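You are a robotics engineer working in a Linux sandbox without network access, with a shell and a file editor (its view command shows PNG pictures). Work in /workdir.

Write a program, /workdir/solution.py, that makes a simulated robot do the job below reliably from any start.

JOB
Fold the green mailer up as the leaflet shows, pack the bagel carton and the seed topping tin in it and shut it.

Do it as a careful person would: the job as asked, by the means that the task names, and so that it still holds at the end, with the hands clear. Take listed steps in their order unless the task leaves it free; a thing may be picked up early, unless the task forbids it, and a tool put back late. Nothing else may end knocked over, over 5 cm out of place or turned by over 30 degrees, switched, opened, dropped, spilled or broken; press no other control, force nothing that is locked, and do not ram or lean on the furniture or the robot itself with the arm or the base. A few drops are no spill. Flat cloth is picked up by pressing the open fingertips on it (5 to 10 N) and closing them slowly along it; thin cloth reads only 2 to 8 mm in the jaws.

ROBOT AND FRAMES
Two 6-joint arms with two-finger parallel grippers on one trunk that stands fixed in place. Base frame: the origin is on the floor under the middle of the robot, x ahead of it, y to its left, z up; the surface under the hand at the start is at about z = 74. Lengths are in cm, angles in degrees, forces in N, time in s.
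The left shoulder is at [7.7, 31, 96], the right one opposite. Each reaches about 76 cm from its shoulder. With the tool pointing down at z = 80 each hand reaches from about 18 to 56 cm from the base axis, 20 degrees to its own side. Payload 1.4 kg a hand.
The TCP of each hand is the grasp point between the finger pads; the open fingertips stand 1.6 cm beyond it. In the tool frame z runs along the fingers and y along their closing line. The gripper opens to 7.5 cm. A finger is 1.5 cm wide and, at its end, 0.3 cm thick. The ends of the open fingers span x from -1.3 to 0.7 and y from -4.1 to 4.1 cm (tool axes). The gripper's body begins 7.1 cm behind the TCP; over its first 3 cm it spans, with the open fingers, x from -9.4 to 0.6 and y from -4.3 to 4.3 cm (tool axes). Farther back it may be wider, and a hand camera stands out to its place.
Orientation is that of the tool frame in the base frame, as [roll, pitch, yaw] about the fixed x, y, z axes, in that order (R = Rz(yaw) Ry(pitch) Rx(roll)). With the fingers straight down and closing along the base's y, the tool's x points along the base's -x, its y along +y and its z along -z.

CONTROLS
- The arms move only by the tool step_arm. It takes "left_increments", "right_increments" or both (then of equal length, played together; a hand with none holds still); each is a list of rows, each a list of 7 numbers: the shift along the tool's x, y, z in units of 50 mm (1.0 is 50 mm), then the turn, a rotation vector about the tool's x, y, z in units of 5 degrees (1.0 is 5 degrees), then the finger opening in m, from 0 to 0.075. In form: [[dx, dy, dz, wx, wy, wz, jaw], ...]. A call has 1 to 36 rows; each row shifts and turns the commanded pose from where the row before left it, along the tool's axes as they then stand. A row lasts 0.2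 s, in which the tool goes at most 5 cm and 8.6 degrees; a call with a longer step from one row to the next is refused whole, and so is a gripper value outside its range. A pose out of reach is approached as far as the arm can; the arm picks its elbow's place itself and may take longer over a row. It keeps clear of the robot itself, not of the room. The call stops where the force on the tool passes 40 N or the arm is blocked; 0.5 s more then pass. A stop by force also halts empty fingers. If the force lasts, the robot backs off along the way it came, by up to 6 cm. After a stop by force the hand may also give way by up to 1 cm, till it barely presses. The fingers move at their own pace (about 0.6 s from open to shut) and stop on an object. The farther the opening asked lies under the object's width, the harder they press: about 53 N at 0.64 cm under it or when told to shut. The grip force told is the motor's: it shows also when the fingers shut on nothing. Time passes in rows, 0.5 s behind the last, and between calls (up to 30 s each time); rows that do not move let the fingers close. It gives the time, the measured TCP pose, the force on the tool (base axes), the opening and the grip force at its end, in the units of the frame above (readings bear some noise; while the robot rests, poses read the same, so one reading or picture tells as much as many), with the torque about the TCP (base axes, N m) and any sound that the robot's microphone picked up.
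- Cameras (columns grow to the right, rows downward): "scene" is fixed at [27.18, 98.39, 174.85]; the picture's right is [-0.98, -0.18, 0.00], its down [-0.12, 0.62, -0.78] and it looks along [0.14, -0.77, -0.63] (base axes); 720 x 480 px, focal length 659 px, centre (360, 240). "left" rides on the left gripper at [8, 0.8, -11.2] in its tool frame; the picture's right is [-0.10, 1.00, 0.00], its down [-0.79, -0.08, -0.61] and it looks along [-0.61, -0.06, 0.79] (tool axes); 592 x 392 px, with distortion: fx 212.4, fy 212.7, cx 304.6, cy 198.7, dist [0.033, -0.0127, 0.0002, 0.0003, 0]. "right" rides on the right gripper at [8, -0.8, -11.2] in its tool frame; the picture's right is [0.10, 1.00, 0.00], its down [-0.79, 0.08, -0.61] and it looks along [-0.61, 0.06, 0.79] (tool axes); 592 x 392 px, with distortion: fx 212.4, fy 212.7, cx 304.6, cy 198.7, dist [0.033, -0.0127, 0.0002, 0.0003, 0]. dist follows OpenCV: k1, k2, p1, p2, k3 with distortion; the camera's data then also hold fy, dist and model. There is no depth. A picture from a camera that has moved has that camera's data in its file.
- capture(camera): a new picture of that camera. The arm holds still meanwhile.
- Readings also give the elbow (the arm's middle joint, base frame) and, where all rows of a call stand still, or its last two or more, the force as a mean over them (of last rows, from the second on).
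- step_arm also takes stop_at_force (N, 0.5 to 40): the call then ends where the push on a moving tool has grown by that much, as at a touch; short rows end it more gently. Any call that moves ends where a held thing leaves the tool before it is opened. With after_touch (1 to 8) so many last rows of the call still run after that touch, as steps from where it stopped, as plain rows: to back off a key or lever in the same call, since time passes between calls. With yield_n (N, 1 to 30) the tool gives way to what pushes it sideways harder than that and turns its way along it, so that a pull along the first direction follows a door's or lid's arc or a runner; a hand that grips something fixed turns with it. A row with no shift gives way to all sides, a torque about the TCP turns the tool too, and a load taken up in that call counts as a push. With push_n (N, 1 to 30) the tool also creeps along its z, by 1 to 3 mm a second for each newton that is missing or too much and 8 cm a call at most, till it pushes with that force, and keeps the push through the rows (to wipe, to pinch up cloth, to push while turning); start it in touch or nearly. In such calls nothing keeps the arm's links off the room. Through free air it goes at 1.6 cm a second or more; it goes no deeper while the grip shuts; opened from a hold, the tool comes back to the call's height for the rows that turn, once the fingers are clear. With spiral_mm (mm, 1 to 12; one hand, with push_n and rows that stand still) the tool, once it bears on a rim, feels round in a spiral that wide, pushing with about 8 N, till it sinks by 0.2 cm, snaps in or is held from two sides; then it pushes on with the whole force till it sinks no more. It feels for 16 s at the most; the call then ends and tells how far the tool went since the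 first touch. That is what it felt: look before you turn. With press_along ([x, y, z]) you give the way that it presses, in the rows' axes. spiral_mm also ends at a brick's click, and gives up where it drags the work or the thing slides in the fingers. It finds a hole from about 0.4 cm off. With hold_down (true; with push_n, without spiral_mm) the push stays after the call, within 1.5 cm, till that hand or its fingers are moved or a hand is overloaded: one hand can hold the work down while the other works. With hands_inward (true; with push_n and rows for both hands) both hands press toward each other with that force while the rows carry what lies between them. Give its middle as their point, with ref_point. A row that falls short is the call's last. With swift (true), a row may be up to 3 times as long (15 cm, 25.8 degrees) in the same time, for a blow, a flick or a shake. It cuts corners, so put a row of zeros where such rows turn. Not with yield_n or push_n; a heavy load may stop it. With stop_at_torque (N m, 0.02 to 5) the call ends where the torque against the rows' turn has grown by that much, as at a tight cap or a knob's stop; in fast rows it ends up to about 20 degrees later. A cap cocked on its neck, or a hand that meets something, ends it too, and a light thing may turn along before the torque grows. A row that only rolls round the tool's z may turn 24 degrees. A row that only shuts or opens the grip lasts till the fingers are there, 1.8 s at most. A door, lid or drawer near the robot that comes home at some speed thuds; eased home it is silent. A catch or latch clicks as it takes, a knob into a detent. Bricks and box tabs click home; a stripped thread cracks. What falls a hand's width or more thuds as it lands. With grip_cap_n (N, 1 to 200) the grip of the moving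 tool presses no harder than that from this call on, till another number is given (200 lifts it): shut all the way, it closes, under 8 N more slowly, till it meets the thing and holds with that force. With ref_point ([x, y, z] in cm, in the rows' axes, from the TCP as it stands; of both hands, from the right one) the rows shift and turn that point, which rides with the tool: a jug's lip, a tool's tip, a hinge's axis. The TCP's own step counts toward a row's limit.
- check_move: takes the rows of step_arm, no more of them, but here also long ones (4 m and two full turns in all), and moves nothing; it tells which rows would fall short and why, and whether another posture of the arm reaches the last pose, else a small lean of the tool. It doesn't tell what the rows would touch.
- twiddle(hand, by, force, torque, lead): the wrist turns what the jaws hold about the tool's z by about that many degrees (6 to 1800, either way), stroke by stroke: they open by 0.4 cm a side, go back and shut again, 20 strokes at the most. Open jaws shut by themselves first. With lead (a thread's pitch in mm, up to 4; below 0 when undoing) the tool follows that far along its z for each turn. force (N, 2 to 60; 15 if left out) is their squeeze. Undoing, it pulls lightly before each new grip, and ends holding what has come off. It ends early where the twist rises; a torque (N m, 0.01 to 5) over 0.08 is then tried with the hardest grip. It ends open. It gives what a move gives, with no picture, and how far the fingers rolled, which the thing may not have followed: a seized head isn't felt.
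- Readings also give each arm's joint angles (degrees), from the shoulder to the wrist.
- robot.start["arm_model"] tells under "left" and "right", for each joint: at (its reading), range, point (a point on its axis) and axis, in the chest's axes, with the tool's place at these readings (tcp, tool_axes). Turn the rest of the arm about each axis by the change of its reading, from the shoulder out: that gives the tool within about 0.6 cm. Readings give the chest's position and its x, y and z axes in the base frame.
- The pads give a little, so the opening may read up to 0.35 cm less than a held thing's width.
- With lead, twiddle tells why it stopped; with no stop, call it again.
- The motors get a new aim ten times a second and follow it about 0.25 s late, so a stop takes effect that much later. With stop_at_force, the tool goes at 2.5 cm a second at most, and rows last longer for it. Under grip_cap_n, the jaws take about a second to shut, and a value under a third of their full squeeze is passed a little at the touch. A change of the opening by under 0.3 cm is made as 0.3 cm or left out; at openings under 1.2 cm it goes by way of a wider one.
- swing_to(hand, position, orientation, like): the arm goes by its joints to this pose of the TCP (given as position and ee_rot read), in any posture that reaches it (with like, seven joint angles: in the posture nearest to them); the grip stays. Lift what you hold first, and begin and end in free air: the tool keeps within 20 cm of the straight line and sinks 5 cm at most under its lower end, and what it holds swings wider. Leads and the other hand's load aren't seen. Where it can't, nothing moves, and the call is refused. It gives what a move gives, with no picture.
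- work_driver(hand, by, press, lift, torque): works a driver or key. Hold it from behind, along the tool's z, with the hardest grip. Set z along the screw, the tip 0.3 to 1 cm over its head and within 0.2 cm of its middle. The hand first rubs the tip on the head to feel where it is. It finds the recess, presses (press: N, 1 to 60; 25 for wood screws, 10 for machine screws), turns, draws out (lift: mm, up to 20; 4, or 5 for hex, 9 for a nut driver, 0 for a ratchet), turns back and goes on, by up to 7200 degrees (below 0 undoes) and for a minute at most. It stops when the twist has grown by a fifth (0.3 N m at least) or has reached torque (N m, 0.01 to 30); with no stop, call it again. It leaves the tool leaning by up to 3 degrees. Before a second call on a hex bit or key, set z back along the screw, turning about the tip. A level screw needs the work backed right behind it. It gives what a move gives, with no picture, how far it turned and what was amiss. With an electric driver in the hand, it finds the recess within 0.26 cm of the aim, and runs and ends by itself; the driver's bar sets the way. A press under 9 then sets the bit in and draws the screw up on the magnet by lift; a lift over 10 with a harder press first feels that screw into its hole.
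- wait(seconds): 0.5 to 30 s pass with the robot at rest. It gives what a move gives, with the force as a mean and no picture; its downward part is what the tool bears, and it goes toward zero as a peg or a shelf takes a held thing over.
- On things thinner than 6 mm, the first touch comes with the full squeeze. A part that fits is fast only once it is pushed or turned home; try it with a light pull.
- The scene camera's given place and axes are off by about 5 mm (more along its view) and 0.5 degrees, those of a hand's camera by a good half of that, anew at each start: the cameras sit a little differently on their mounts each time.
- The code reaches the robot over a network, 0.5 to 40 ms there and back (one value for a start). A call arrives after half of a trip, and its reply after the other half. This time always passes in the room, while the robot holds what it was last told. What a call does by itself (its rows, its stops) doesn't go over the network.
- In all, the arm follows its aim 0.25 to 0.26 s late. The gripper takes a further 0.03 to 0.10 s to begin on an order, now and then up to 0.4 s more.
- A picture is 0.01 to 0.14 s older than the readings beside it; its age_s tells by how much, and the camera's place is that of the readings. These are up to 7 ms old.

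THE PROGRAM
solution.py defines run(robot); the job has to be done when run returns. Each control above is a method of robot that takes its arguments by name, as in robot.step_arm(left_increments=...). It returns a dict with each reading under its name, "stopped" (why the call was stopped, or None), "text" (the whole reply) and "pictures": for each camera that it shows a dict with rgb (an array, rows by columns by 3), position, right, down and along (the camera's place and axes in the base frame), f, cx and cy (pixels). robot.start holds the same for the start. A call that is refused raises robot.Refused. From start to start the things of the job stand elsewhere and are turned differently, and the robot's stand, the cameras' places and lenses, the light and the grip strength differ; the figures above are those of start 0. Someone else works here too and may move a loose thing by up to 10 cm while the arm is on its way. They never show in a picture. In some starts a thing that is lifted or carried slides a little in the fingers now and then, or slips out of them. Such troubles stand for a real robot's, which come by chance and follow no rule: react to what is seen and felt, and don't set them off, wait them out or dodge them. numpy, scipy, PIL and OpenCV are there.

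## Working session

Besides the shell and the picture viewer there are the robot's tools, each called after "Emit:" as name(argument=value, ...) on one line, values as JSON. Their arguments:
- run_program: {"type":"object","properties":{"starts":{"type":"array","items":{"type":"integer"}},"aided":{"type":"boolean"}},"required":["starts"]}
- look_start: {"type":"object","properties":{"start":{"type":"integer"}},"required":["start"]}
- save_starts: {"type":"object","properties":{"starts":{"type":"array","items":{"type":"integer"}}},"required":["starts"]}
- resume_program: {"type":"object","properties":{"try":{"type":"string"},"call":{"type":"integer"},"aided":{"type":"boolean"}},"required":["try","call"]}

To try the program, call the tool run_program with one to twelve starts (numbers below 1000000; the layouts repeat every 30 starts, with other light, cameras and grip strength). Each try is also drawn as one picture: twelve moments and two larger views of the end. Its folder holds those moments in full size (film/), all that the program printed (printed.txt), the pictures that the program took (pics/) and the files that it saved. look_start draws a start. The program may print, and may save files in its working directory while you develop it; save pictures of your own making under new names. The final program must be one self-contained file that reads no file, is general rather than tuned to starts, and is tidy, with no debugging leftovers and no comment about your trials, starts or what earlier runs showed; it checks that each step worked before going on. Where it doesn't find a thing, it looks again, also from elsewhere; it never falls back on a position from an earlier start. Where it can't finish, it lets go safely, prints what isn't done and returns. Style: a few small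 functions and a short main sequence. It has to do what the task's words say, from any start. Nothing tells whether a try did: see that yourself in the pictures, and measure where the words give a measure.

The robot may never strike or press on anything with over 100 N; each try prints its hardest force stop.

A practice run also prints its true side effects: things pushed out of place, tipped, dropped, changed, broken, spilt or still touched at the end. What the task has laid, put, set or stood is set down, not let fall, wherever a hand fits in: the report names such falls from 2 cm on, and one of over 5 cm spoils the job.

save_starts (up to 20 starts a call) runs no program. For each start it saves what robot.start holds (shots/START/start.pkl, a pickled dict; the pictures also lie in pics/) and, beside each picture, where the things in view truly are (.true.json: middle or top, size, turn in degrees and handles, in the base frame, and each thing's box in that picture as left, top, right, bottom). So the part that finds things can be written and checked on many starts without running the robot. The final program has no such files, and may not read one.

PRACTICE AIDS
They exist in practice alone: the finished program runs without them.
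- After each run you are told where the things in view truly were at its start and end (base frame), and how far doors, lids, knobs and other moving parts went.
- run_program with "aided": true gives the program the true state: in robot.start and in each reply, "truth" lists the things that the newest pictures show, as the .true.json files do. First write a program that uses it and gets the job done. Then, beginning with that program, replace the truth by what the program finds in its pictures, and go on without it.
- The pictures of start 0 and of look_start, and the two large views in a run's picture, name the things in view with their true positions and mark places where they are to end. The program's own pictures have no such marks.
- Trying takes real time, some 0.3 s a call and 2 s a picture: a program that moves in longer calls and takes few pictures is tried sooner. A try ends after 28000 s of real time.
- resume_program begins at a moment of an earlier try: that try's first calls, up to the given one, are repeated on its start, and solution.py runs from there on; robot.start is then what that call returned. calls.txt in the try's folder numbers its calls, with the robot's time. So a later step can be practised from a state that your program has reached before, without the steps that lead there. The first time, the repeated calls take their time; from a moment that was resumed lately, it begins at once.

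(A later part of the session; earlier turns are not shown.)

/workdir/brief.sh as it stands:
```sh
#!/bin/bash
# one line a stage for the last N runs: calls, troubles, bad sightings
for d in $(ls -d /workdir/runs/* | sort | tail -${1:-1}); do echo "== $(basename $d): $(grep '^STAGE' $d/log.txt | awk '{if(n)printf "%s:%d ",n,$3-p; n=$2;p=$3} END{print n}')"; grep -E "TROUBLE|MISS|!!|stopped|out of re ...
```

Emit:
run_program(starts=[2,9,1,4,10,11], aided=true)

```text
start 2: the program ran to its end; ended at 613 s after 476 calls; force stops 0; side effects: none; picture: runs/084_start2/film.png
truly, at the start (base frame, cm): green mailer middle [52.1, -19.0, 74.1], turned 38.0 degrees; bagel carton middle [57.1, 22.1, 75.1], turned -165.0 degrees; green mailer inside top [51.9, -18.7, 74.3], turned 38.0 degrees; seed topping tin middle [56.2, -43.6, 74.8], turned 158.0 degrees; green mailer left inner wall middle [36.8, -30.8, 74.1], turned to 0.0 degrees (shut 90.0, open 0.0); green mailer left wall top middle [39.5, -28.7, 74.1], turned to 0.0 degrees (shut 90.0, open 0.0); green mailer left front ear middle [48.3, -32.9, 74.1], turned to -0.0 degrees (shut 90.0, open 0.0); green mailer left outer wall middle [42.2, -26.6, 74.1], turned to -0.0 degrees (shut 90.0, open 0.0); green mailer tuck flap middle [36.4, 1.4, 74.1], turned to -0.0 degrees (shut 90.0, open 0.0)
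truly, at the end (base frame, cm): green mailer right wall top middle [39.3, -9.2, 80.5], turned to 79.3 degrees (shut 90.0, open 0.0); green mailer left wall top middle [39.8, 8.8, 80.5], turned to 80.0 degrees (shut 90.0, open 0.0); green mailer right outer wall middle [39.3, -9.6, 77.3], turned to 89.7 degrees (shut 90.0, open 0.0); green mailer left outer wall middle [39.8, 9.1, 77.3], turned to 89.6 degrees (shut 90.0, open 0.0); green mailer right inner wall middle [39.3, -8.9, 77.5], turned to 100.0 degrees (shut 90.0, open 0.0); green mailer left inner wall middle [39.8, 8.4, 77.5], turned to 99.2 degrees (shut 90.0, open 0.0); green mailer lid middle [39.6, -0.2, 80.2], turned to 91.4 degrees (shut 90.0, open 0.0); green mailer tuck flap middle [34.2, -0.1, 77.2], turned to 88.2 degrees (shut 90.0, open 0.0); green mailer front wall middle [33.9, -0.1, 77.3], turned to 89.3 degrees (shut 90.0, open 0.0)
truly, parts that move: green mailer left inner wall turns from 90 (shut) to 0 (open) degrees: 0 at the start, 0 to 107.7 on the way, 99.2 at the end; green mailer left wall top turns from 90 (shut) to 0 (open) degrees: 0 at the start, 0 to 94.3 on the way, 80 at the end; green mailer left front ear turns from 90 (shut) to 0 (open) degrees: -0 at the start, -76.1 to 172 on the way, 89.5 at the end; green mailer left outer wall turns from 90 (shut) to 0 (open) degrees: -0 at the start, -0 to 90.4 on the way, 89.6 at the end; green mailer tuck flap turns from 90 (shut) to 0 (open) degrees: -0 at the start, -0 to 115.2 on the way, 88.2 at the end; green mailer left back ear turns from 90 (shut) to 0 (open) degrees: 0 at the start, 0 to 172 on the way, 90 at the end; green mailer left lid wing turns from 90 (shut) to 0 (open) degrees: 0 at the start, 0 to 172 on the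 way, 103.1 at the end; green mailer front wall turns from 90 (shut) to 0 (open) degrees: 0 at the start, 0 to 160.7 on the way, 89.3 at the end
Trouble: something slipped from the fingers
The mailer is folded, packed and shut.

start 9: the program ran to its end; ended at 539 s after 433 calls; force stops 0; side effects: none; picture: runs/084_start9/film.png
truly, at the start (base frame, cm): green mailer middle [47.8, 6.2, 74.1], turned -146.0 degrees; bagel carton middle [52.4, 29.0, 75.1], turned -24.0 degrees; green mailer inside top [48.0, 5.8, 74.3], turned -146.0 degrees; seed topping tin middle [50.5, -41.3, 74.8], turned -150.0 degrees; green mailer right front ear middle [33.4, 6.9, 74.1], turned to -0.0 degrees (shut 90.0, open 0.0); green mailer front wall middle [42.9, 13.4, 74.1], turned to 0.0 degrees (shut 90.0, open 0.0); green mailer right outer wall middle [37.5, -0.9, 74.1], turned to -0.0 degrees (shut 90.0, open 0.0); green mailer right wall top middle [34.6, -2.8, 74.1], turned to -0.0 degrees (shut 90.0, open 0.0); green mailer right inner wall middle [31.8, -4.7, 74.1], turned to -0.0 degrees (shut 90.0, open 0.0); green mailer left front ear middle [52.5, 19.8, 74.1], turned to -0.0 degrees (shut 90.0, open 0.0); green mailer right back ear middle [43.2, -7.5, 74.1], turned to 0.0 degrees (shut 90.0, open 0.0); green mailer back wall middle [52.8, -1.1, 74.1], turned to -0.0 degrees (shut 90.0, open 0.0); green mailer left outer wall middle [58.2, 13.2, 74.1], turned to -0.0 degrees (shut 90.0, open 0.0); green mailer left wall top middle [61.1, 15.1, 74.1], turned to 0.0 degrees (shut 90.0, open 0.0); green mailer left back ear middle [62.2, 5.4, 74.1], turned to 0.0 degrees (shut 90.0, open 0.0); green mailer right lid wing middle [48.9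, -14.2, 74.1], turned to 0.0 degrees (shut 90.0, open 0.0)
truly, at the end (base frame, cm): green mailer middle [38.1, 0.2, 74.1], turned -93.0 degrees; green mailer left wall top middle [38.6, 9.2, 80.4], turned to 94.6 degrees (shut 90.0, open 0.0); green mailer right wall top middle [37.6, -8.8, 80.5], turned to 80.2 degrees (shut 90.0, open 0.0); green mailer left outer wall middle [38.6, 9.6, 77.3], turned to 89.6 degrees (shut 90.0, open 0.0); green mailer left lid wing middle [38.4, 7.9, 78.6], turned to 103.2 degrees (shut 90.0, open 0.0); green mailer right outer wall middle [37.6, -9.1, 77.3], turned to 89.6 degrees (shut 90.0, open 0.0); green mailer right lid wing middle [37.6, -7.4, 78.6], turned to 103.1 degrees (shut 90.0, open 0.0); green mailer lid middle [38.2, 0.2, 80.9], turned to 84.6 degrees (shut 90.0, open 0.0); green mailer tuck flap middle [32.8, 0.5, 78.5], turned to 94.5 degrees (shut 90.0, open 0.0); green mailer front wall middle [32.4, 0.5, 77.3], turned to 89.0 degrees (shut 90.0, open 0.0)
truly, parts that move: green mailer right front ear turns from 90 (shut) to 0 (open) degrees: -0 at the start, -74.9 to 172 on the way, 89.5 at the end; green mailer front wall turns from 90 (shut) to 0 (open) degrees: 0 at the start, 0 to 160.4 on the way, 89 at the end; green mailer right outer wall turns from 90 (shut) to 0 (open) degrees: -0 at the start, -0 to 90.4 on the way, 89.6 at the end; green mailer right wall top turns from 90 (shut) to 0 (open) degrees: -0 at the start, -0 to 93.5 on the way, 80.2 at the end; green mailer right inner wall turns from 90 (shut) to 0 (open) degrees: -0 at the start, -0 to 110.9 on the way, 99 at the end; green mailer left front ear turns from 90 (shut) to 0 (open) degrees: -0 at the start, -74.9 to 172 on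 the way, 89.5 at the end; green mailer right back ear turns from 90 (shut) to 0 (open) degrees: 0 at the start, 0 to 172 on the way, 89.5 at the end; green mailer back wall turns from 90 (shut) to 0 (open) degrees: -0 at the start, -0.1 to 90.8 on the way, 90.8 at the end
The mailer is folded, packed and shut.

start 1: the program ran to its end; ended at 556 s after 447 calls; force stops 0; side effects: none; picture: runs/084_start1/film.png
truly, at the start (base frame, cm): green mailer middle [37.5, -7.0, 74.1], turned -91.0 degrees; bagel carton middle [49.2, 28.5, 75.1], turned 33.0 degrees; green mailer inside top [37.9, -7.0, 74.3], turned -91.0 degrees; seed topping tin middle [47.7, -26.5, 74.8], turned -11.0 degrees; green mailer right inner wall middle [37.3, -26.4, 74.1], turned to 0.0 degrees (shut 90.0, open 0.0); green mailer right wall top middle [37.3, -23.0, 74.1], turned to 0.0 degrees (shut 90.0, open 0.0); green mailer right front ear middle [28.7, -18.4, 74.1], turned to -0.0 degrees (shut 90.0, open 0.0); green mailer left inner wall middle [37.7, 12.4, 74.1], turned to 0.0 degrees (shut 90.0, open 0.0); green mailer right outer wall middle [37.3, -19.5, 74.1], turned to -0.0 degrees (shut 90.0, open 0.0); green mailer left wall top middle [37.7, 9.0, 74.1], turned to 0.0 degrees (shut 90.0, open 0.0); green mailer right back ear middle [46.0, -18.6, 74.1], turned to 0.0 degrees (shut 90.0, open 0.0)
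truly, at the end (base frame, cm): green mailer right wall top middle [38.0, -10.0, 80.5], turned to 80.0 degrees (shut 90.0, open 0.0); green mailer left wall top middle [38.7, 8.0, 80.5], turned to 82.8 degrees (shut 90.0, open 0.0); green mailer right outer wall middle [38.0, -10.3, 77.3], turned to 89.6 degrees (shut 90.0, open 0.0); green mailer left outer wall middle [38.7, 8.4, 77.3], turned to 89.6 degrees (shut 90.0, open 0.0); green mailer right inner wall middle [38.0, -9.6, 77.5], turned to 99.2 degrees (shut 90.0, open 0.0); green mailer left inner wall middle [38.7, 7.7, 77.4], turned to 96.4 degrees (shut 90.0, open 0.0); green mailer lid middle [38.4, -1.0, 80.2], turned to 91.2 degrees (shut 90.0, open 0.0); green mailer front wall middle [32.7, -0.8, 77.3], turned to 89.2 degrees (shut 90.0, open 0.0); green mailer tuck flap middle [33.0, -0.8, 77.2], turned to 88.4 degrees (shut 90.0, open 0.0); leaflet middle [81.0, 10.0, 87.3], turned -96.0 degrees
truly, parts that move: green mailer right inner wall turns from 90 (shut) to 0 (open) degrees: 0 at the start, 0 to 110.4 on the way, 99.2 at the end; green mailer right wall top turns from 90 (shut) to 0 (open) degrees: 0 at the start, 0 to 93.2 on the way, 80 at the end; green mailer right front ear turns from 90 (shut) to 0 (open) degrees: -0 at the start, -74.7 to 172 on the way, 89.5 at the end; green mailer left inner wall turns from 90 (shut) to 0 (open) degrees: 0 at the start, 0 to 111.3 on the way, 96.4 at the end; green mailer right outer wall turns from 90 (shut) to 0 (open) degrees: -0 at the start, -0 to 90.4 on the way, 89.6 at the end; green mailer left wall top turns from 90 (shut) to 0 (open) degrees: 0 at the start, 0 to 91 on the way, 82.8 at the end; green mailer right back ear turns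 from 90 (shut) to 0 (open) degrees: 0 at the start, 0 to 172 on the way, 89.5 at the end; green mailer front wall turns from 90 (shut) to 0 (open) degrees: 0 at the start, 0 to 160.2 on the way, 89.2 at the end
The mailer is folded, packed and shut.

start 4: the program ran to its end; ended at 537 s after 436 calls; force stops 0; side effects: none; picture: runs/084_start4/film.png
truly, at the start (base frame, cm): green mailer middle [43.9, -7.9, 74.1], turned -110.0 degrees; bagel carton middle [47.8, 22.9, 75.1], turned -54.0 degrees; green mailer inside top [44.3, -8.0, 74.3], turned -110.0 degrees; seed topping tin middle [49.8, -30.1, 74.8], turned 113.0 degrees; green mailer right inner wall middle [37.4, -26.2, 74.1], turned to 0.0 degrees (shut 90.0, open 0.0); green mailer right wall top middle [38.6, -23.0, 74.1], turned to 0.0 degrees (shut 90.0, open 0.0); green mailer right outer wall middle [39.7, -19.7, 74.1], turned to -0.0 degrees (shut 90.0, open 0.0); green mailer left front ear middle [39.7, 5.8, 74.1], turned to -0.0 degrees (shut 90.0, open 0.0); green mailer right front ear middle [31.9, -15.8, 74.1], turned to -0.0 degrees (shut 90.0, open 0.0)
truly, at the end (base frame, cm): green mailer right wall top middle [37.8, -10.2, 80.5], turned to 79.2 degrees (shut 90.0, open 0.0); green mailer left wall top middle [39.3, 7.8, 80.5], turned to 79.9 degrees (shut 90.0, open 0.0); green mailer right outer wall middle [37.7, -10.5, 77.3], turned to 89.7 degrees (shut 90.0, open 0.0); green mailer right inner wall middle [37.8, -9.8, 77.5], turned to 100.0 degrees (shut 90.0, open 0.0); green mailer left outer wall middle [39.3, 8.1, 77.3], turned to 89.6 degrees (shut 90.0, open 0.0); green mailer left inner wall middle [39.3, 7.4, 77.5], turned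 to 99.3 degrees (shut 90.0, open 0.0); green mailer lid middle [38.6, -1.2, 80.2], turned to 91.4 degrees (shut 90.0, open 0.0); green mailer back wall middle [44.1, -1.6, 77.3], turned to 91.0 degrees (shut 90.0, open 0.0); green mailer tuck flap middle [33.2, -0.7, 77.2], turned to 88.2 degrees (shut 90.0, open 0.0); green mailer front wall middle [32.9, -0.7, 77.3], turned to 89.3 degrees (shut 90.0, open 0.0)
truly, parts that move: green mailer right inner wall turns from 90 (shut) to 0 (open) degrees: 0 at the start, 0 to 110.8 on the way, 100 at the end; green mailer right wall top turns from 90 (shut) to 0 (open) degrees: 0 at the start, 0 to 93.4 on the way, 79.2 at the end; green mailer right outer wall turns from 90 (shut) to 0 (open) degrees: -0 at the start, -0 to 90.4 on the way, 89.7 at the end; green mailer left front ear turns from 90 (shut) to 0 (open) degrees: -0 at the start, -74.8 to 172 on the way, 89.5 at the end; green mailer right front ear turns from 90 (shut) to 0 (open) degrees: -0 at the start, -74.8 to 172 on the way, 89.5 at the end; green mailer right back ear turns from 90 (shut) to 0 (open) degrees: 0 at the start, 0 to 172 on the way, 89.5 at the end; green mailer right lid wing turns from 90 (shut) to 0 (open) degrees: 0 at the start, -0.1 to 172 on the way, 102.9 at the end; green mailer left inner wall turns from 90 (shut) to 0 (open) degrees: 0 at the start, 0 to 108.8 on the way, 99.3 at the end
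The mailer is folded, packed and shut.

start 10: the program ran to its end; ended at 627 s after 479 calls; force stops 0; side effects: none; picture: runs/084_start10/film.png
truly, at the start (base frame, cm): green mailer middle [43.1, -16.3, 74.1], turned 62.0 degrees; bagel carton middle [42.3, 21.3, 75.1], turned 73.0 degrees; green mailer inside top [42.8, -16.1, 74.3], turned 62.0 degrees; seed topping tin middle [33.0, -45.8, 74.8], turned 57.0 degrees; green mailer left inner wall middle [34.1, -33.5, 74.1], turned to 0.0 degrees (shut 90.0, open 0.0); green mailer left wall top middle [35.7, -30.4, 74.1], turned to 0.0 degrees (shut 90.0, open 0.0); green mailer left outer wall middle [37.3, -27.4, 74.1], turned to -0.0 degrees (shut 90.0, open 0.0); green mailer left back ear middle [30.1, -22.4, 74.1], turned to 0.0 degrees (shut 90.0, open 0.0); green mailer left front ear middle [45.4, -30.5, 74.1], turned to -0.0 degrees (shut 90.0, open 0.0); green mailer left lid wing middle [22.8, -17.4, 74.1], turned to 0.0 degrees (shut 90.0, open 0.0); green mailer right lid wing middle [32.6, 1.2, 74.1], turned to 0.0 degrees (shut 90.0, open 0.0)
truly, at the end (base frame, cm): green mailer right wall top middle [38.9, -10.3, 80.5], turned to 79.4 degrees (shut 90.0, open 0.0); green mailer left wall top middle [40.7, 7.6, 80.5], turned to 80.0 degrees (shut 90.0, open 0.0); green mailer right outer wall middle [38.9, -10.7, 77.3], turned to 89.7 degrees (shut 90.0, open 0.0); green mailer left outer wall middle [40.8, 7.9, 77.3], turned to 89.6 degrees (shut 90.0, open 0.0); green mailer right inner wall middle [39.0, -10.0, 77.5], turned to 99.8 degrees (shut 90.0, open 0.0); green mailer left inner wall middle [40.7, 7.2, 77.5], turned to 99.3 degrees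 (shut 90.0, open 0.0); green mailer lid middle [39.9, -1.4, 80.2], turned to 91.5 degrees (shut 90.0, open 0.0); green mailer front wall middle [34.2, -0.8, 77.3], turned to 89.4 degrees (shut 90.0, open 0.0); leaflet middle [73.8, -29.2, 87.3], turned -103.0 degrees
truly, parts that move: green mailer left inner wall turns from 90 (shut) to 0 (open) degrees: 0 at the start, 0 to 103.7 on the way, 99.3 at the end; green mailer left wall top turns from 90 (shut) to 0 (open) degrees: 0 at the start, 0 to 89.7 on the way, 80 at the end; green mailer left outer wall turns from 90 (shut) to 0 (open) degrees: -0 at the start, -0 to 90.4 on the way, 89.6 at the end; green mailer left back ear turns from 90 (shut) to 0 (open) degrees: 0 at the start, 0 to 172 on the way, 89.5 at the end; green mailer left front ear turns from 90 (shut) to 0 (open) degrees: -0 at the start, -76.5 to 172 on the way, 89.5 at the end; green mailer left lid wing turns from 90 (shut) to 0 (open) degrees: 0 at the start, 0 to 172 on the way, 102.3 at the end; green mailer right lid wing turns from 90 (shut) to 0 (open) degrees: 0 at the start, 0 to 172 on the way, 103.2 at the end; green mailer back wall turns from 90 (shut) to 0 (open) degrees: -0 at the start, -8.9 to 91 on the way, 90.9 at the end
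The mailer is folded, packed and shut.

start 11: the program ran to its end; ended at 540 s after 435 calls; force stops 0; side effects: none; picture: runs/084_start11/film.png
truly, at the start (base frame, cm): green mailer middle [43.2, -9.9, 74.1], turned -112.0 degrees; bagel carton middle [42.3, 27.2, 75.1], turned 29.0 degrees; green mailer inside top [43.6, -10.0, 74.3], turned -112.0 degrees; seed topping tin middle [43.8, -39.5, 74.8], turned -64.0 degrees; green mailer right inner wall middle [35.9, -27.9, 74.1], turned to 0.0 degrees (shut 90.0, open 0.0); green mailer right wall top middle [37.2, -24.7, 74.1], turned to 0.0 degrees (shut 90.0, open 0.0); green mailer right outer wall middle [38.5, -21.5, 74.1], turned to -0.0 degrees (shut 90.0, open 0.0); green mailer right back ear middle [46.9, -23.8, 74.1], turned to 0.0 degrees (shut 90.0, open 0.0); green mailer right front ear middle [30.9, -17.3, 74.1], turned to -0.0 degrees (shut 90.0, open 0.0); green mailer left front ear middle [39.5, 4.0, 74.1], turned to -0.0 degrees (shut 90.0, open 0.0); green mailer right lid wing middle [55.5, -26.2, 74.1], turned to 0.0 degrees (shut 90.0, open 0.0); green mailer front wall middle [35.1, -6.6, 74.1], turned to 0.0 degrees (shut 90.0, open 0.0); green mailer back wall middle [51.4, -13.2, 74.1], turned to -0.0 degrees (shut 90.0, open 0.0); green mailer left outer wall middle [48.0, 1.7, 74.1], turned to -0.0 degrees (shut 90.0, open 0.0); green mailer lid middle [59.4, -16.5, 74.1], turned to -0.0 degrees (shut 90.0, open 0.0); green mailer left wall top middle [49.3, 4.9, 74.1], turned to 0.0 degrees (shut 90.0, open 0.0)
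truly, at the end (base frame, cm): green mailer right wall top middle [38.2, -9.3, 80.5], turned to 79.5 degrees (shut 90.0, open 0.0); green mailer left wall top middle [38.9, 8.8, 80.5], turned to 79.7 degrees (shut 90.0, open 0.0); green mailer right outer wall middle [38.2, -9.6, 77.3], turned to 89.7 degrees (shut 90.0, open 0.0); green mailer left outer wall middle [38.9, 9.1, 77.3], turned to 89.6 degrees (shut 90.0, open 0.0); green mailer right inner wall middle [38.2, -8.9, 77.5], turned to 99.8 degrees (shut 90.0, open 0.0); green mailer left inner wall middle [38.9, 8.4, 77.5], turned to 99.6 degrees (shut 90.0, open 0.0); green mailer lid middle [38.6, -0.3, 80.2], turned to 91.2 degrees (shut 90.0, open 0.0); green mailer tuck flap middle [33.2, 0.0, 77.2], turned to 88.4 degrees (shut 90.0, open 0.0); green mailer front wall middle [32.9, 0.0, 77.3], turned to 89.2 degrees (shut 90.0, open 0.0)
truly, parts that move: green mailer right inner wall turns from 90 (shut) to 0 (open) degrees: 0 at the start, 0 to 109.3 on the way, 99.8 at the end; green mailer right wall top turns from 90 (shut) to 0 (open) degrees: 0 at the start, 0 to 92.1 on the way, 79.5 at the end; green mailer right outer wall turns from 90 (shut) to 0 (open) degrees: -0 at the start, -0 to 90.4 on the way, 89.7 at the end; green mailer right back ear turns from 90 (shut) to 0 (open) degrees: 0 at the start, 0 to 172 on the way, 89.5 at the end; green mailer right front ear turns from 90 (shut) to 0 (open) degrees: -0 at the start, -76.9 to 172 on the way, 89.5 at the end; green mailer left front ear turns from 90 (shut) to 0 (open) degrees: -0 at the start, -76.9 to 172 on the way, 89.5 at the end; green mailer right lid wing turns from 90 (shut) to 0 (open) degrees: 0 at the start, 0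 to 172 on the way, 102.9 at the end; green mailer front wall turns from 90 (shut) to 0 (open) degrees: 0 at the start, 0 to 160.8 on the way, 89.2 at the end
The mailer is folded, packed and shut.
```

```bash
cd /workdir && ./brief.sh 6 170 6; sed -n '/STAGE left/,/STAGE carton/p' runs/084_start9/log.txt | sed -e 's/  */ /g' | cut -c1-170 | tail -42
```

```text
== 084_start1: lay:65 lbe:25 rbe:25 front:41 rfe:29 lfe:18 right:60 left:65 carton:28 tin:28 wings:30 shut:33 end
The mailer is folded, packed and shut.
== 084_start10: lay:79 lbe:25 rbe:25 front:43 rfe:31 lfe:18 right:64 left:50 carton:28 tin:27 wings:30 shut:59 end
302 L(-9.7 -0.5 2.6) e(-0.3 -0.5 -0.4) F(0 -0 -0) j1.6/0 M(39.5 -0.3 -91) fw=87 lfe=90 liw=103 low=90 lwt=76 stopped in row 9 (left hand): the held thing left the tool; t
The mailer is folded, packed and shut.
== 084_start11: lay:58 lbe:25 rbe:25 front:43 rfe:28 lfe:18 right:64 left:43 carton:26 tin:27 wings:30 shut:48 end
 SEE (39.6 0.9 -85.3) err (0.17 0.13 1.71) 392 !!
The mailer is folded, packed and shut.
== 084_start2: lay:77 lbe:25 rbe:25 front:42 rfe:31 lfe:18 right:61 left:41 carton:28 tin:52 wings:30 shut:46 end
363 R(42.5 12.8 4.5) e(17.5 15.0 -0.0) F(-2 -8 -0) j2.7/0 stopped in row 2 (right hand): the held thing left the tool; the commanded pose is now the measured one 
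TROUBLE something slipped from the fingers 363
Trouble: something slipped from the fingers
The mailer is folded, packed and shut.
== 084_start4: lay:73 lbe:25 rbe:25 front:42 rfe:31 lfe:18 right:65 left:44 carton:23 tin:26 wings:30 shut:34 end
425 R(1.9 -3.2 7.6) e(-0.1 -0.2 0.6) F(1 -1 2) j4.3/1 M(40.4 -0.8 -88) bw=90 fw=89 l=76 tf=100 stopped in row 2 (right hand): the held thing left the tool; the commanded 
The mailer is folded, packed and shut.
== 084_start9: lay:63 lbe:25 rbe:25 front:42 rfe:31 lfe:18 right:60 left:40 carton:23 tin:28 wings:30 shut:48 end
The mailer is folded, packed and shut.
STAGE left 264
 SEE (39.9 -0.5 -87.2) err (-0.00 -0.08 -0.23) 563 lo=1/0 
268 R(9.2 -0.5 2.4) e(0.2 -0.5 -0.2) F(1 -3 2) j3.0/0 bw=90 fw=88 
269 R(9.0 -0.3 2.5) e(0.0 -0.3 -0.1) F(-1 -2 1) j0.9/52 M(40.0 -0.7 -86) riw=100 rwt=81 
270 R(9.0 -0.3 2.5) e(0.0 -0.3 -0.1) F(0 -2 2) j0.9/52 
272 left lbe=88
 SEE (39.9 -0.8 -86.6) err (-0.07 -0.11 -0.64) 383 
273 L(-24.3 -0.1 1.0) e(0.4 -0.1 0.0) F(0 -1 5) j0.0/38 M(40.0 -0.7 -87) 
274 R(9.3 -0.3 2.5) e(-0.0 -0.3 -0.1) F(-4 3 -2) j0.9/53 M(40.1 -1.1 -86 tilt7) 
275 L(-21.5 -0.3 1.4) e(0.2 -0.3 -0.2) F(-1 2 -6) j0.0/38 
276 R(9.2 -0.5 2.5) e(0.2 -0.5 -0.1) F(4 -4 5) j0.9/52 M(40.0 -1.2 -86) liw=3 low=6 lwt=3 
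277 L(-11.1 0.3 10.0) e(0.2 0.3 0.1) F(-5 -4 0) j7.4/0 M(40.1 -1.3 -87) lbe=90 liw=9 low=90 lwt=11 
278 L(-7.9 -0.2 5.6) e(-0.3 -0.2 -0.5) F(-4 -2 5) j7.4/0 M(40.1 -1.4 -87) liw=11 lwt=92 
279 L(-8.7 0.0 3.1) e(0.7 0.0 0.1) F(6 3 -1) j2.0/26 M(40.1 -1.1 -87) liw=73 low=89 lwt=91 
280 L(-8.7 0.0 3.1) e(0.7 0.0 0.1) F(3 0 1) j1.9/49 liw=77 low=90 lwt=87 
281 L(-9.0 -0.4 2.7) e(0.5 -0.4 -0.3) F(5 1 -1) j1.8/11 M(40.1 -1.0 -87) liw=91 lwt=77 
282 L(-9.4 -0.4 2.7) e(0.0 -0.4 -0.3) F(2 1 -1) j0.8/52 M(40.2 -1.0 -87) fw=87 liw=108 lwt=72 
283 L(-9.4 -0.4 2.7) e(0.0 -0.4 -0.3) F(3 -0 -1) j0.8/52 fw=88 
284 L(-9.3 -0.4 2.7) e(0.1 0.0 0.0) F(-0 -0 -1) j0.8/52 
285 L(-9.3 -0.4 2.7) e(0.1 0.0 0.0) F(1 -1 0) j2.0/0 liw=105 lwt=74 
286 L(-8.9 -1.4 3.7) e(0.2 0.1 -0.1) F(-3 -4 1) j2.0/0 liw=104 lwt=75 
287 L(-9.1 -1.5 3.7) e(-0.1 0.0 -0.1) F(-3 -3 2) j0.9/10 M(40.1 -1.0 -87) liw=102 lwt=78 
288 L(-9.1 -1.5 3.7) e(-0.1 0.0 -0.1) F(-3 -3 1) j0.9/10 
289 L(-9.2 -1.5 3.6) e(-0.2 -0.0 -0.1) F(3 5 7) j0.9/11 liw=101 lwt=79 
290 L(-9.2 -1.6 3.5) e(-0.2 -0.1 -0.0) F(-1 1 11) j0.9/10 
291 L(-9.3 -1.9 2.4) e(-0.3 -0.3 -0.8) F(-1 1 14) j1.0/10 liw=100 lwt=81 ['heard: click, click']
292 L(-9.2 -1.6 2.6) e(0.1 0.3 0.2) F(-4 -1 2) j0.9/9 
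293 L(-9.2 -1.5 2.6) e(0.1 0.4 0.2) F(-0 -1 0) j2.6/0 liw=99 
294 L(-8.9 -2.8 8.8) e(0.1 0.2 -0.2) F(1 2 -4) j2.6/0 fw=89 
295 L(-8.7 -2.7 9.7) e(0.2 0.1 -0.1) F(-0 2 -3) j2.6/0 
296 L(-18.7 0.3 14.0) e(0.3 0.1 0.0) F(1 -0 -0) j7.0/0 
297 R(8.3 -0.3 2.5) e(-0.1 0.1 0.1) F(2 -0 1) j0.9/52 
298 R(8.3 -0.3 2.5) e(-0.1 0.1 0.1) F(1 -0 0) j2.6/0 riw=99 rwt=80 
299 R(9.0 -3.3 9.1) e(0.0 -0.3 0.2) F(2 1 -4) j2.6/0 
300 R(9.0 -3.5 10.2) e(-0.0 -0.2 0.1) F(1 0 -2) j2.6/0 lbe=90 
301 R(18.8 -2.3 13.8) e(-0.1 -0.2 -0.2) F(-1 -3 -2) j7.0/0 
304 right fw=89 liw=99
 SEE (40.0 -1.0 -86.5) err (-0.08 0.01 0.50) 591 lo=89/90 
STAGE carton 304
```

```bash
cd /workdir && sed -n '/STAGE shut/,$p' runs/084_start9/log.txt | grep -v more | sed -e 's/  */ /g' | cut -c1-170 | sed -n '2,60p'
```

```text
 SEE (41.7 -2.1 -90.3) err (-0.06 -0.06 -0.32) 550 lid=0/-1 lw=110/103 
389 R(2.9 -6.5 3.8) e(-0.1 -0.2 -0.0) F(0 -0 2) j4.0/0 
390 R(3.0 -6.5 3.6) e(0.0 -0.2 -0.2) F(0 -0 1) j0.2/52 M(41.3 -2.1 -91 tilt4) 
391 R(3.2 -6.2 3.7) e(0.2 0.1 -0.1) F(-2 5 -0) j0.2/52 M(38.9 -0.3 -92 tilt4) 
392 R(3.1 -6.4 3.7) e(0.1 -0.1 -0.1) F(1 2 -1) j0.2/52 M(38.7 -0.2 -91 tilt4) 
393 R(3.0 -6.4 3.7) e(0.0 -0.2 -0.1) F(2 -2 -1) j0.2/52 M(38.6 -0.2 -91 tilt4) 
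394 R(3.0 -6.4 3.7) e(-0.0 -0.2 -0.1) F(-2 -2 -1) j0.2/52 M(38.6 -0.1 -91 tilt3) 
395 R(3.0 -6.4 3.7) e(-0.0 -0.0 0.0) F(0 -0 -2) j0.2/52 
396 R(3.0 -6.4 3.7) e(-0.0 -0.0 0.0) F(-0 -0 -1) j4.0/0 M(38.5 -0.1 -91) 
397 R(3.1 -6.5 9.5) e(0.1 -0.1 -0.2) F(1 -2 -4) j4.0/0 
398 R(18.6 -1.2 14.0) e(-0.4 -0.2 -0.0) F(-3 4 -1) j7.0/0 
400 left rfe=90
401 right lfe=90
 SEE (38.4 -0.1 -91.2) err (-0.12 0.00 -0.21) 575 lw=110/103 
402 L(-8.8 -0.5 6.2) e(-0.0 -0.0 -0.5) F(-1 1 20) j0.0/39 M(38.4 0.1 -91) bw=90 fw=89 liw=86 lwt=95 
 SEE (38.4 0.0 -91.6) err (-0.02 -0.08 -0.58) 341 lt=80/95 li=100/86 lw=110/103 
405 R(1.9 5.5 21.1) e(-0.1 -0.2 -0.1) F(5 -8 -4) j4.0/0 
406 R(2.0 5.5 21.2) e(-0.0 -0.2 -0.1) F(3 -6 0) j0.2/52 
407 R(2.0 7.7 19.5) e(-0.0 -0.0 0.1) F(1 0 -0) j0.2/52 bw=89 l=-22 tf=62 
408 R(2.0 7.6 19.5) e(0.0 -0.2 0.1) F(1 -0 -3) j3.0/0 tf=55 
409 R(2.0 5.2 22.7) e(0.0 -0.0 -0.1) F(1 1 -5) j3.0/0 
410 R(2.3 13.2 25.2) e(0.3 -0.5 -0.0) F(8 -10 -6) j7.0/0 
411 R(1.9 5.5 18.6) e(-0.1 -0.2 0.0) F(-0 -1 2) j7.0/0 bw=91 tf=85 
412 R(2.0 4.4 17.1) e(-0.0 -0.5 -0.2) F(-0 -1 4) j7.0/0 l=7 tf=98 
413 R(2.0 4.8 17.2) e(0.0 -0.2 -0.1) F(4 -8 1) j7.0/0 l=5 
414 R(2.1 5.1 16.4) e(0.1 0.6 0.1) F(1 -2 5) j7.0/0 l=6 tf=113 
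415 R(2.0 4.9 16.4) e(-0.0 0.4 0.1) F(0 2 4) j7.0/0 tf=112 
416 R(2.0 2.5 15.5) e(-0.0 -0.2 -0.3) F(-4 7 4) j4.3/0 bw=90 l=14 tf=115 
417 R(2.0 1.5 15.1) e(-0.0 0.1 0.1) F(-3 5 4) j4.3/0 l=20 
418 R(2.0 -0.1 13.8) e(0.0 0.1 -0.0) F(-3 2 2) j4.3/0 l=27 
419 R(2.0 -1.3 12.5) e(-0.0 0.1 0.3) F(-5 3 2) j4.3/1 bw=91 l=36 liw=85 
420 R(1.9 -2.2 11.1) e(-0.1 0.1 0.4) F(-2 1 3) j4.3/2 l=46 rfe=90 
421 R(1.9 -2.6 10.0) e(-0.1 0.1 0.4) F(3 -2 6) j4.3/2 l=55 
422 R(1.9 -2.9 8.3) e(-0.1 -0.1 0.0) F(3 -4 3) j4.3/1 l=68 tf=111 
423 R(1.9 -3.1 7.4) e(-0.1 -0.1 0.4) F(6 -8 6) j4.3/1 l=78 tf=104 
424 R(1.9 -5.4 6.7) e(-0.2 0.6 0.6) F(1 0 9) j7.4/0 M(38.1 0.0 -93) l=85 llw=110 tf=94 
425 R(2.1 -6.0 13.8) e(0.1 0.0 -0.3) F(-0 1 -3) j7.4/0 bw=91 
426 L(-10.8 -0.8 9.8) e(0.2 0.2 -0.2) F(0 -1 -3) j0.0/40 M(38.1 0.2 -93) llw=103 riw=99 
427 L(-10.6 -0.7 10.4) e(0.2 0.1 -0.4) F(0 -0 -2) j0.0/40 
428 L(-18.8 -1.4 13.8) e(0.2 0.1 -0.2) F(1 5 -0) j7.0/0 row=90 
429 R(2.2 -6.0 14.6) e(0.0 -0.0 -0.2) F(2 -3 -3) j7.4/0 
430 R(19.2 -0.9 13.8) e(0.2 -0.4 -0.2) F(-2 6 1) j7.1/0 liw=85 
432 left bw=91 fw=89
 SEE (38.0 0.2 -93.2) err (-0.07 0.01 -0.21) 650 lid=84/85 tuck=90/94 lt=80/95 li=100/85 lw=110/103 
STAGE end 433
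```

```bash
cd /workdir && sed -n '/STAGE shut/,$p' runs/084_start10/log.txt | grep -v more | sed -e 's/  */ /g' | cut -c1-170 | sed -n '2,70p'
```

```text
 SEE (40.2 -1.0 -92.6) err (-0.18 0.05 0.36) 439 lid=0/-0 
424 L(-9.1 -1.0 6.3) e(-0.3 -0.5 -0.4) F(-0 1 20) j0.0/42 llw=102 
 SEE (40.2 -1.0 -92.5) err (-0.17 0.12 0.51) 276 
427 R(2.0 5.6 21.1) e(-0.0 -0.1 -0.1) F(4 -6 -2) j4.0/0 
428 R(1.9 5.6 21.1) e(-0.1 -0.1 -0.1) F(3 -6 0) j0.2/54 tf=2 
429 R(2.0 8.0 19.5) e(-0.0 0.2 -0.0) F(1 -0 2) j0.2/55 bw=89 fw=90 l=-22 tf=62 
430 R(1.7 7.6 19.3) e(-0.3 -0.1 -0.1) F(1 -0 -3) j3.0/0 tf=55 
431 R(1.9 5.3 22.7) e(-0.1 0.1 -0.1) F(-2 5 -1) j3.0/0 
432 R(1.9 13.6 25.3) e(-0.1 -0.1 0.0) F(6 -11 -6) j7.0/0 
433 R(1.8 5.4 18.6) e(-0.2 -0.4 -0.0) F(5 -10 -3) j7.0/0 bw=91 l=2 tf=83 
434 R(1.8 4.6 17.2) e(-0.2 -0.4 -0.2) F(1 -3 3) j7.0/1 l=6 tf=97 
435 R(1.9 4.9 16.4) e(-0.1 0.4 0.1) F(-6 7 6) j7.0/0 tf=111 
436 R(1.9 2.9 15.6) e(-0.1 0.2 -0.2) F(-4 5 5) j4.3/1 bw=90 l=13 tf=115 
437 R(2.0 1.6 15.0) e(-0.0 0.2 -0.0) F(-7 7 4) j4.3/0 l=21 
438 R(2.0 -0.3 13.6) e(0.0 -0.0 -0.2) F(-5 4 3) j4.3/0 bw=91 l=31 tf=114 
439 R(2.0 -1.3 12.3) e(0.0 0.2 0.1) F(-5 3 2) j4.3/0 l=37 tf=115 
440 R(2.0 -2.0 11.1) e(0.0 0.2 0.3) F(-4 2 4) j4.3/1 l=46 
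441 R(2.0 -2.7 9.6) e(0.0 -0.1 0.0) F(3 -3 4) j4.3/2 M(40.4 -1.1 -92) l=57 tf=112 
442 R(1.9 -2.8 8.7) e(-0.1 0.0 0.4) F(3 -6 4) j4.3/2 bw=90 l=65 tf=111 
443 R(1.9 -2.9 7.2) e(-0.1 0.1 0.2) F(2 -6 4) j4.3/0 fw=89 l=79 tf=108 
444 R(2.3 -6.3 6.1) e(0.3 -0.3 -0.0) F(0 0 6) j7.4/0 M(39.8 -1.3 -96) bw=91 l=92 liw=99 tf=88 
445 R(2.1 -6.0 13.9) e(0.1 -0.0 -0.2) F(-0 0 -3) j7.4/0 l=91 
446 L(-11.2 -1.3 9.8) e(-0.2 -0.3 -0.2) F(1 -0 -3) j0.0/43 
447 L(-11.3 -1.6 10.8) e(-0.1 -0.2 0.0) F(1 2 -2) j0.0/42 
448 L(-19.0 -1.9 13.9) e(-0.1 -0.1 -0.1) F(3 7 0) j7.0/0 
449 R(2.1 -6.1 14.8) e(0.1 -0.1 -0.2) F(-1 -0 -3) j7.4/0 
450 R(19.1 -0.3 14.0) e(0.0 -0.1 -0.0) F(-2 7 1) j7.1/0 
 SEE (39.7 -1.2 -95.7) err (-0.12 0.06 0.31) 491 lid=81/91 
454 L(-9.3 -0.9 6.2) e(-0.5 -0.4 -0.5) F(0 1 20) j0.0/42 
 SEE (39.7 -1.3 -95.6) err (-0.12 0.01 0.42) 282 lid=81/91 
457 R(2.5 -6.6 6.1) e(0.5 -0.6 -0.0) F(0 0 7) j7.4/0 l=92 
458 R(2.0 -6.0 13.9) e(0.0 0.0 -0.2) F(2 -2 -4) j7.4/0 
459 L(-11.3 -1.3 9.9) e(-0.3 -0.2 -0.1) F(1 -2 -2) j0.0/42 
460 L(-11.5 -1.5 10.8) e(-0.2 -0.2 -0.1) F(1 2 -1) j0.0/42 
461 L(-19.0 -3.0 13.9) e(-0.2 -0.2 -0.1) F(0 6 0) j7.0/0 
462 R(2.1 -6.0 14.9) e(0.1 -0.0 -0.1) F(0 -1 -2) j7.4/0 
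463 R(19.1 0.7 14.0) e(0.0 -0.1 0.0) F(-0 4 2) j7.1/0 
 SEE (39.7 -1.3 -95.7) err (-0.11 -0.03 0.27) 503 lid=83/92 
467 L(-9.2 -1.0 6.2) e(-0.4 -0.5 -0.5) F(-1 3 18) j0.0/40 
 SEE (39.7 -1.2 -95.6) err (-0.13 0.09 0.44) 286 lid=83/92 
470 R(2.5 -6.5 6.1) e(0.5 -0.5 -0.1) F(2 -3 9) j7.4/0 
471 R(2.1 -6.1 13.9) e(0.1 -0.1 -0.2) F(0 1 -4) j7.4/0 
472 L(-11.2 -1.1 10.2) e(-0.2 -0.1 0.2) F(-0 -1 -2) j0.0/40 
473 L(-11.4 -1.4 11.0) e(-0.1 -0.3 -0.1) F(1 -1 -2) j0.0/40 
474 L(-18.9 -3.0 14.0) e(-0.1 -0.1 -0.0) F(-0 7 1) j7.0/0 
475 R(2.1 -6.1 14.8) e(0.1 -0.0 -0.1) F(-0 0 -2) j7.4/0 
476 R(19.2 0.6 14.0) e(0.1 -0.2 0.0) F(-2 6 1) j7.1/0 
 SEE (39.7 -1.3 -95.7) err (-0.10 -0.01 0.30) 499 lid=86/92 
STAGE end 479
```

```bash
cd /workdir && for s in 2 11; do sed -n '/STAGE front/,/STAGE rfe/p' runs/084_start$s/log.txt | sed -e 's/  */ /g' | cut -c1-170 | awk '/more/{printf "%s", $0; next}{printf "\n%s", $0}' | sed -n '18,40p'; done; echo; sed -n '/STAGE tin/,/STAGE wings/p' runs/084_start2/log.txt | sed -e 's/  */ /g' | cut -c1-170 | sed -n '6,34p'
```

```text
147 R(6.9 -8.6 3.6) e(-0.1 0.1 -0.3) F(1 -9 -2) j0.0/39 fw=58 
148 R(6.9 -6.8 4.5) e(-0.1 0.4 -0.0) F(-2 -10 -1) j0.0/39 M(39.3 2.8 -48 tilt1) fw=74  more (0.1 -0.6 0.0)
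149 R(6.8 -6.4 4.5) e(-0.2 -0.8 -0.4) F(-1 -7 0) j0.0/39 fw=79  more (0.4 0.6 0.6)
150 R(6.9 -5.9 4.6) e(-0.1 -0.2 -0.2) F(-1 -9 -0) j0.0/39 M(39.3 2.8 -47 tilt1) fw=85  more (0.6 1.0 0.9)
151 R(7.0 -4.3 4.7) e(-0.0 0.1 0.0) F(-3 -11 -0) j0.0/39 fw=106  more (0.6 0.9 0.9)
152 R(7.0 -3.2 4.3) e(-0.0 0.1 0.1) F(-1 -11 2) j0.0/39 M(39.3 2.8 -47) fw=122  more (0.7 0.8 0.8)
153 R(7.0 -2.3 3.6) e(-0.0 -0.1 0.2) F(-1 -8 4) j0.0/39 fw=135  more (0.7 1.0 0.5)
154 R(6.9 -2.0 3.2) e(-0.1 -0.5 0.8) F(-3 -15 10) j0.0/40 fw=141 lfe=-11 rfe=-11  more (0.8 1.8 -0.6)
155 R(6.9 -1.9 3.1) e(-0.1 -0.4 0.6) F(-2 -8 10) j0.0/39 fw=143 lfe=-18 rfe=-18  more (1.0 2.4 -1.6)
156 R(7.0 -1.8 3.0) e(0.0 -0.4 0.6) F(-3 -12 10) j0.0/39 fw=144 lfe=-20 rfe=-20  more (1.0 3.0 -2.4)
157 R(7.0 -1.7 2.7) e(-0.0 -0.6 0.9) F(-1 -13 17) j0.0/40 fw=147 lfe=-28 rfe=-28  more (1.0 3.9 -3.7)
158 R(7.0 -1.6 2.7) e(-0.0 -0.5 0.8) F(-1 -9 13) j0.0/39 fw=149 lfe=-36 rfe=-36  more (1.1 4.7 -4.9)
159 R(7.0 -1.5 2.4) e(-0.0 -0.4 0.6) F(-2 -10 16) j0.0/39 fw=152 lfe=-45 rfe=-45  more (1.1 5.3 -5.8)
160 R(7.0 -1.2 1.9) e(-0.0 -0.3 0.5) F(-1 -13 14) j0.0/40 fw=159 lfe=-71 rfe=-71  more (1.2 5.7 -6.5)
161 R(7.0 -1.2 1.7) e(-0.0 -0.2 0.4) F(-2 -12 18) j0.0/39 fw=161 lfe=-76 rfe=-76  more (1.2 6.1 -7.1)
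162 R(6.8 -8.9 8.8) e(-0.2 -0.2 0.3) F(-0 5 -3) j0.0/39 fw=88 lfe=-36 rfe=-36 
163 R(6.6 -9.0 10.8) e(-0.1 -0.1 0.1) F(0 1 -3) j0.0/39 
164 R(13.3 -13.5 14.0) e(-0.1 0.0 0.0) F(1 3 -2) j7.0/0 
165 L(-2.7 6.2 9.1) e(0.1 0.1 0.0) F(0 0 -3) j7.0/0 M(39.3 2.9 -47) 
166 L(-14.6 12.3 13.8) e(0.1 0.2 -0.2) F(5 3 0) j7.0/0 
 SEE (39.3 2.8 -47.2) err (-0.02 -0.06 -0.23) 606 front=89/88 lfe=-18/-36 rfe=-18/-36 
STAGE rfe 169128 R(7.1 -8.8 3.9) e(0.1 -0.1 -0.0) F(-0 -5 -8) j0.0/37 fw=57 
129 R(7.0 -6.9 4.8) e(0.0 0.4 0.2) F(-0 -5 0) j0.0/36 fw=76  more (-0.1 -0.5 -0.3)
130 R(7.0 -6.3 4.8) e(0.0 -0.7 -0.1) F(-1 -5 2) j0.0/36 fw=83  more (-0.1 0.5 -0.2)
131 R(7.0 -5.8 4.8) e(-0.0 -0.2 -0.0) F(-1 -10 0) j0.0/36 fw=89  more (-0.1 0.8 -0.1)
132 R(7.0 -4.5 4.7) e(-0.0 -0.1 0.0) F(-3 -9 0) j0.0/36 fw=106  more (-0.1 0.9 -0.2)
133 R(7.0 -3.3 4.2) e(0.0 -0.1 -0.0) F(-1 -8 3) j0.0/36 fw=123  more (-0.1 1.0 -0.1)
134 R(7.0 -2.5 3.6) e(-0.0 -0.3 0.2) F(-2 -11 5) j0.0/36 fw=136 lfe=-2 rfe=-2  more (0.0 1.4 -0.4)
135 R(7.0 -2.2 3.2) e(0.0 -0.7 0.8) F(-2 -13 12) j0.0/36 fw=142 lfe=-12 rfe=-12  more (0.0 2.6 -1.5)
136 R(7.0 -2.0 3.0) e(-0.0 -0.6 0.6) F(-0 -13 11) j0.0/36 fw=144 lfe=-21 rfe=-21  more (0.0 3.4 -2.4)
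137 R(7.0 -2.0 2.9) e(-0.0 -0.5 0.5) F(1 -8 12) j0.0/36 fw=146 lfe=-25 rfe=-25  more (0.1 4.3 -3.2)
138 R(7.0 -1.8 2.7) e(-0.0 -0.7 0.9) F(-0 -16 15) j0.0/36 fw=149 lfe=-33 rfe=-33  more (0.1 5.3 -4.5)
139 R(7.0 -1.7 2.5) e(-0.0 -0.6 0.6) F(-0 -9 14) j0.0/37 fw=153 lfe=-48 rfe=-48  more (0.2 6.2 -5.4)
140 R(7.0 -1.5 2.1) e(-0.0 -0.4 0.2) F(-0 -11 13) j0.0/36 fw=159 lfe=-69 rfe=-69  more (0.2 6.8 -5.8)
141 R(7.0 -1.4 1.9) e(-0.0 -0.4 0.6) F(-0 -14 17) j0.0/36 fw=160 lfe=-76 rfe=-76  more (0.2 7.5 -6.7)
142 R(7.0 -1.4 1.9) e(-0.0 -0.5 0.5) F(0 -11 17) j0.0/37 fw=161  more (0.3 8.2 -7.5)
143 R(7.0 -1.4 1.9) e(-0.0 -0.4 0.5) F(-0 -14 16) j0.0/36 M(38.3 2.3 -48) lfe=-77 rfe=-77  more (0.3 8.8 -8.2)
144 R(7.0 -8.7 8.6) e(0.0 0.0 0.1) F(-1 -0 -0) j0.0/37 fw=91 lfe=-39 rfe=-39 
145 R(7.1 -8.9 10.6) e(0.1 -0.1 -0.0) F(-1 3 -4) j0.0/36 
146 R(13.5 -13.6 13.9) e(0.1 -0.1 -0.0) F(-0 1 -2) j7.0/0 
147 L(-3.0 6.1 8.9) e(-0.2 0.1 -0.1) F(-1 0 -5) j7.0/0 M(38.1 2.4 -47 tilt1) bw=-2 
148 L(-15.0 12.0 14.0) e(-0.2 -0.0 -0.0) F(2 1 -1) j7.0/0 
 SEE (38.1 2.3 -47.6) err (-0.04 -0.11 -0.57) 612 front=89/91 lfe=-18/-39 rfe=-18/-39 
STAGE rfe 151
353 R(25.6 -4.3 13.1) e(-0.4 -0.3 0.1) F(-3 -6 -1) j7.0/0 
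354 R(44.2 13.2 7.9) e(-0.3 -0.1 0.2) F(-5 -14 -1) j7.5/0 bw=90 
 ITEM seed (56.3 -43.9 28.8) (56.2 -43.6 74.8 158.0)
356 R(44.3 13.3 0.8) e(-0.1 -0.1 0.1) F(-0 0 3) j7.5/0 
357 R(44.3 13.2 0.9) e(-0.2 -0.1 0.2) F(-2 -9 0) j7.5/0 
358 R(44.3 13.2 0.9) e(-0.2 -0.1 0.2) F(-3 -9 1) j7.5/0 
359 R(44.3 13.2 0.9) e(-0.2 -0.1 0.2) F(-3 -9 1) j7.5/0 
360 R(44.4 13.4 0.9) e(-0.1 0.1 0.2) F(-1 -3 2) j5.3/6 
361 R(44.4 13.4 0.9) e(-0.1 0.1 0.2) F(-2 -1 2) j5.3/7 
362 R(44.2 13.1 4.1) e(-0.2 -0.3 -0.7) F(-1 -2 -3) j5.3/0 
363 R(42.5 12.8 4.5) e(17.5 15.0 -0.0) F(-2 -8 -0) j2.7/0 stopped in row 2 (right hand): the held thing left the tool; the commanded pose is now the measured one 
TROUBLE something slipped from the fingers 363
364 L(-19.5 -0.6 13.5) e(-0.1 -0.3 -0.1) F(2 3 -0) j7.0/0 
365 L(-19.5 -0.7 13.5) e(-0.2 -0.4 -0.2) F(1 4 0) j7.5/0 
366 L(-19.6 -0.9 25.2) e(-0.1 -0.1 -0.3) F(-1 -6 -4) j7.5/0 
367 R(42.6 12.7 4.3) e(-0.0 -0.1 -0.3) F(-4 -10 -1) j0.0/40 
368 R(42.4 12.7 4.4) e(-0.2 -0.1 -0.2) F(-2 -4 -1) j5.0/0 
369 R(42.3 12.9 17.0) e(-0.2 0.2 0.6) F(-2 -9 -1) j5.0/0 
370 L(-19.7 -1.0 26.1) e(-0.1 -0.1 -0.2) F(0 -3 -3) j7.5/0 
371 L(-18.8 0.0 14.0) e(0.2 -0.0 0.0) F(-2 -1 1) j7.0/0 
372 R(41.9 12.3 17.3) e(-0.2 -0.3 -0.3) F(-2 -5 -2) j5.0/0 
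373 R(19.0 -2.0 13.7) e(0.1 0.1 -0.3) F(1 7 0) j7.0/0 rfe=90 
375 left bw=90 rbe=90
376 right liw=99 row=90
 SEE (40.3 -0.2 -86.6) err (-0.17 0.03 0.42) 497 
377 R(-0.1 -2.1 10.0) e(-0.1 -0.1 -0.0) F(7 -8 -2) j6.4/0 bw=90 
378 right lfe=90
in tray None [ 40.33 -0.17 -86.58]
379 R(-0.1 -2.3 10.5) e(0.0 -0.2 -0.5) F(1 1 -2) j6.4/0 
```

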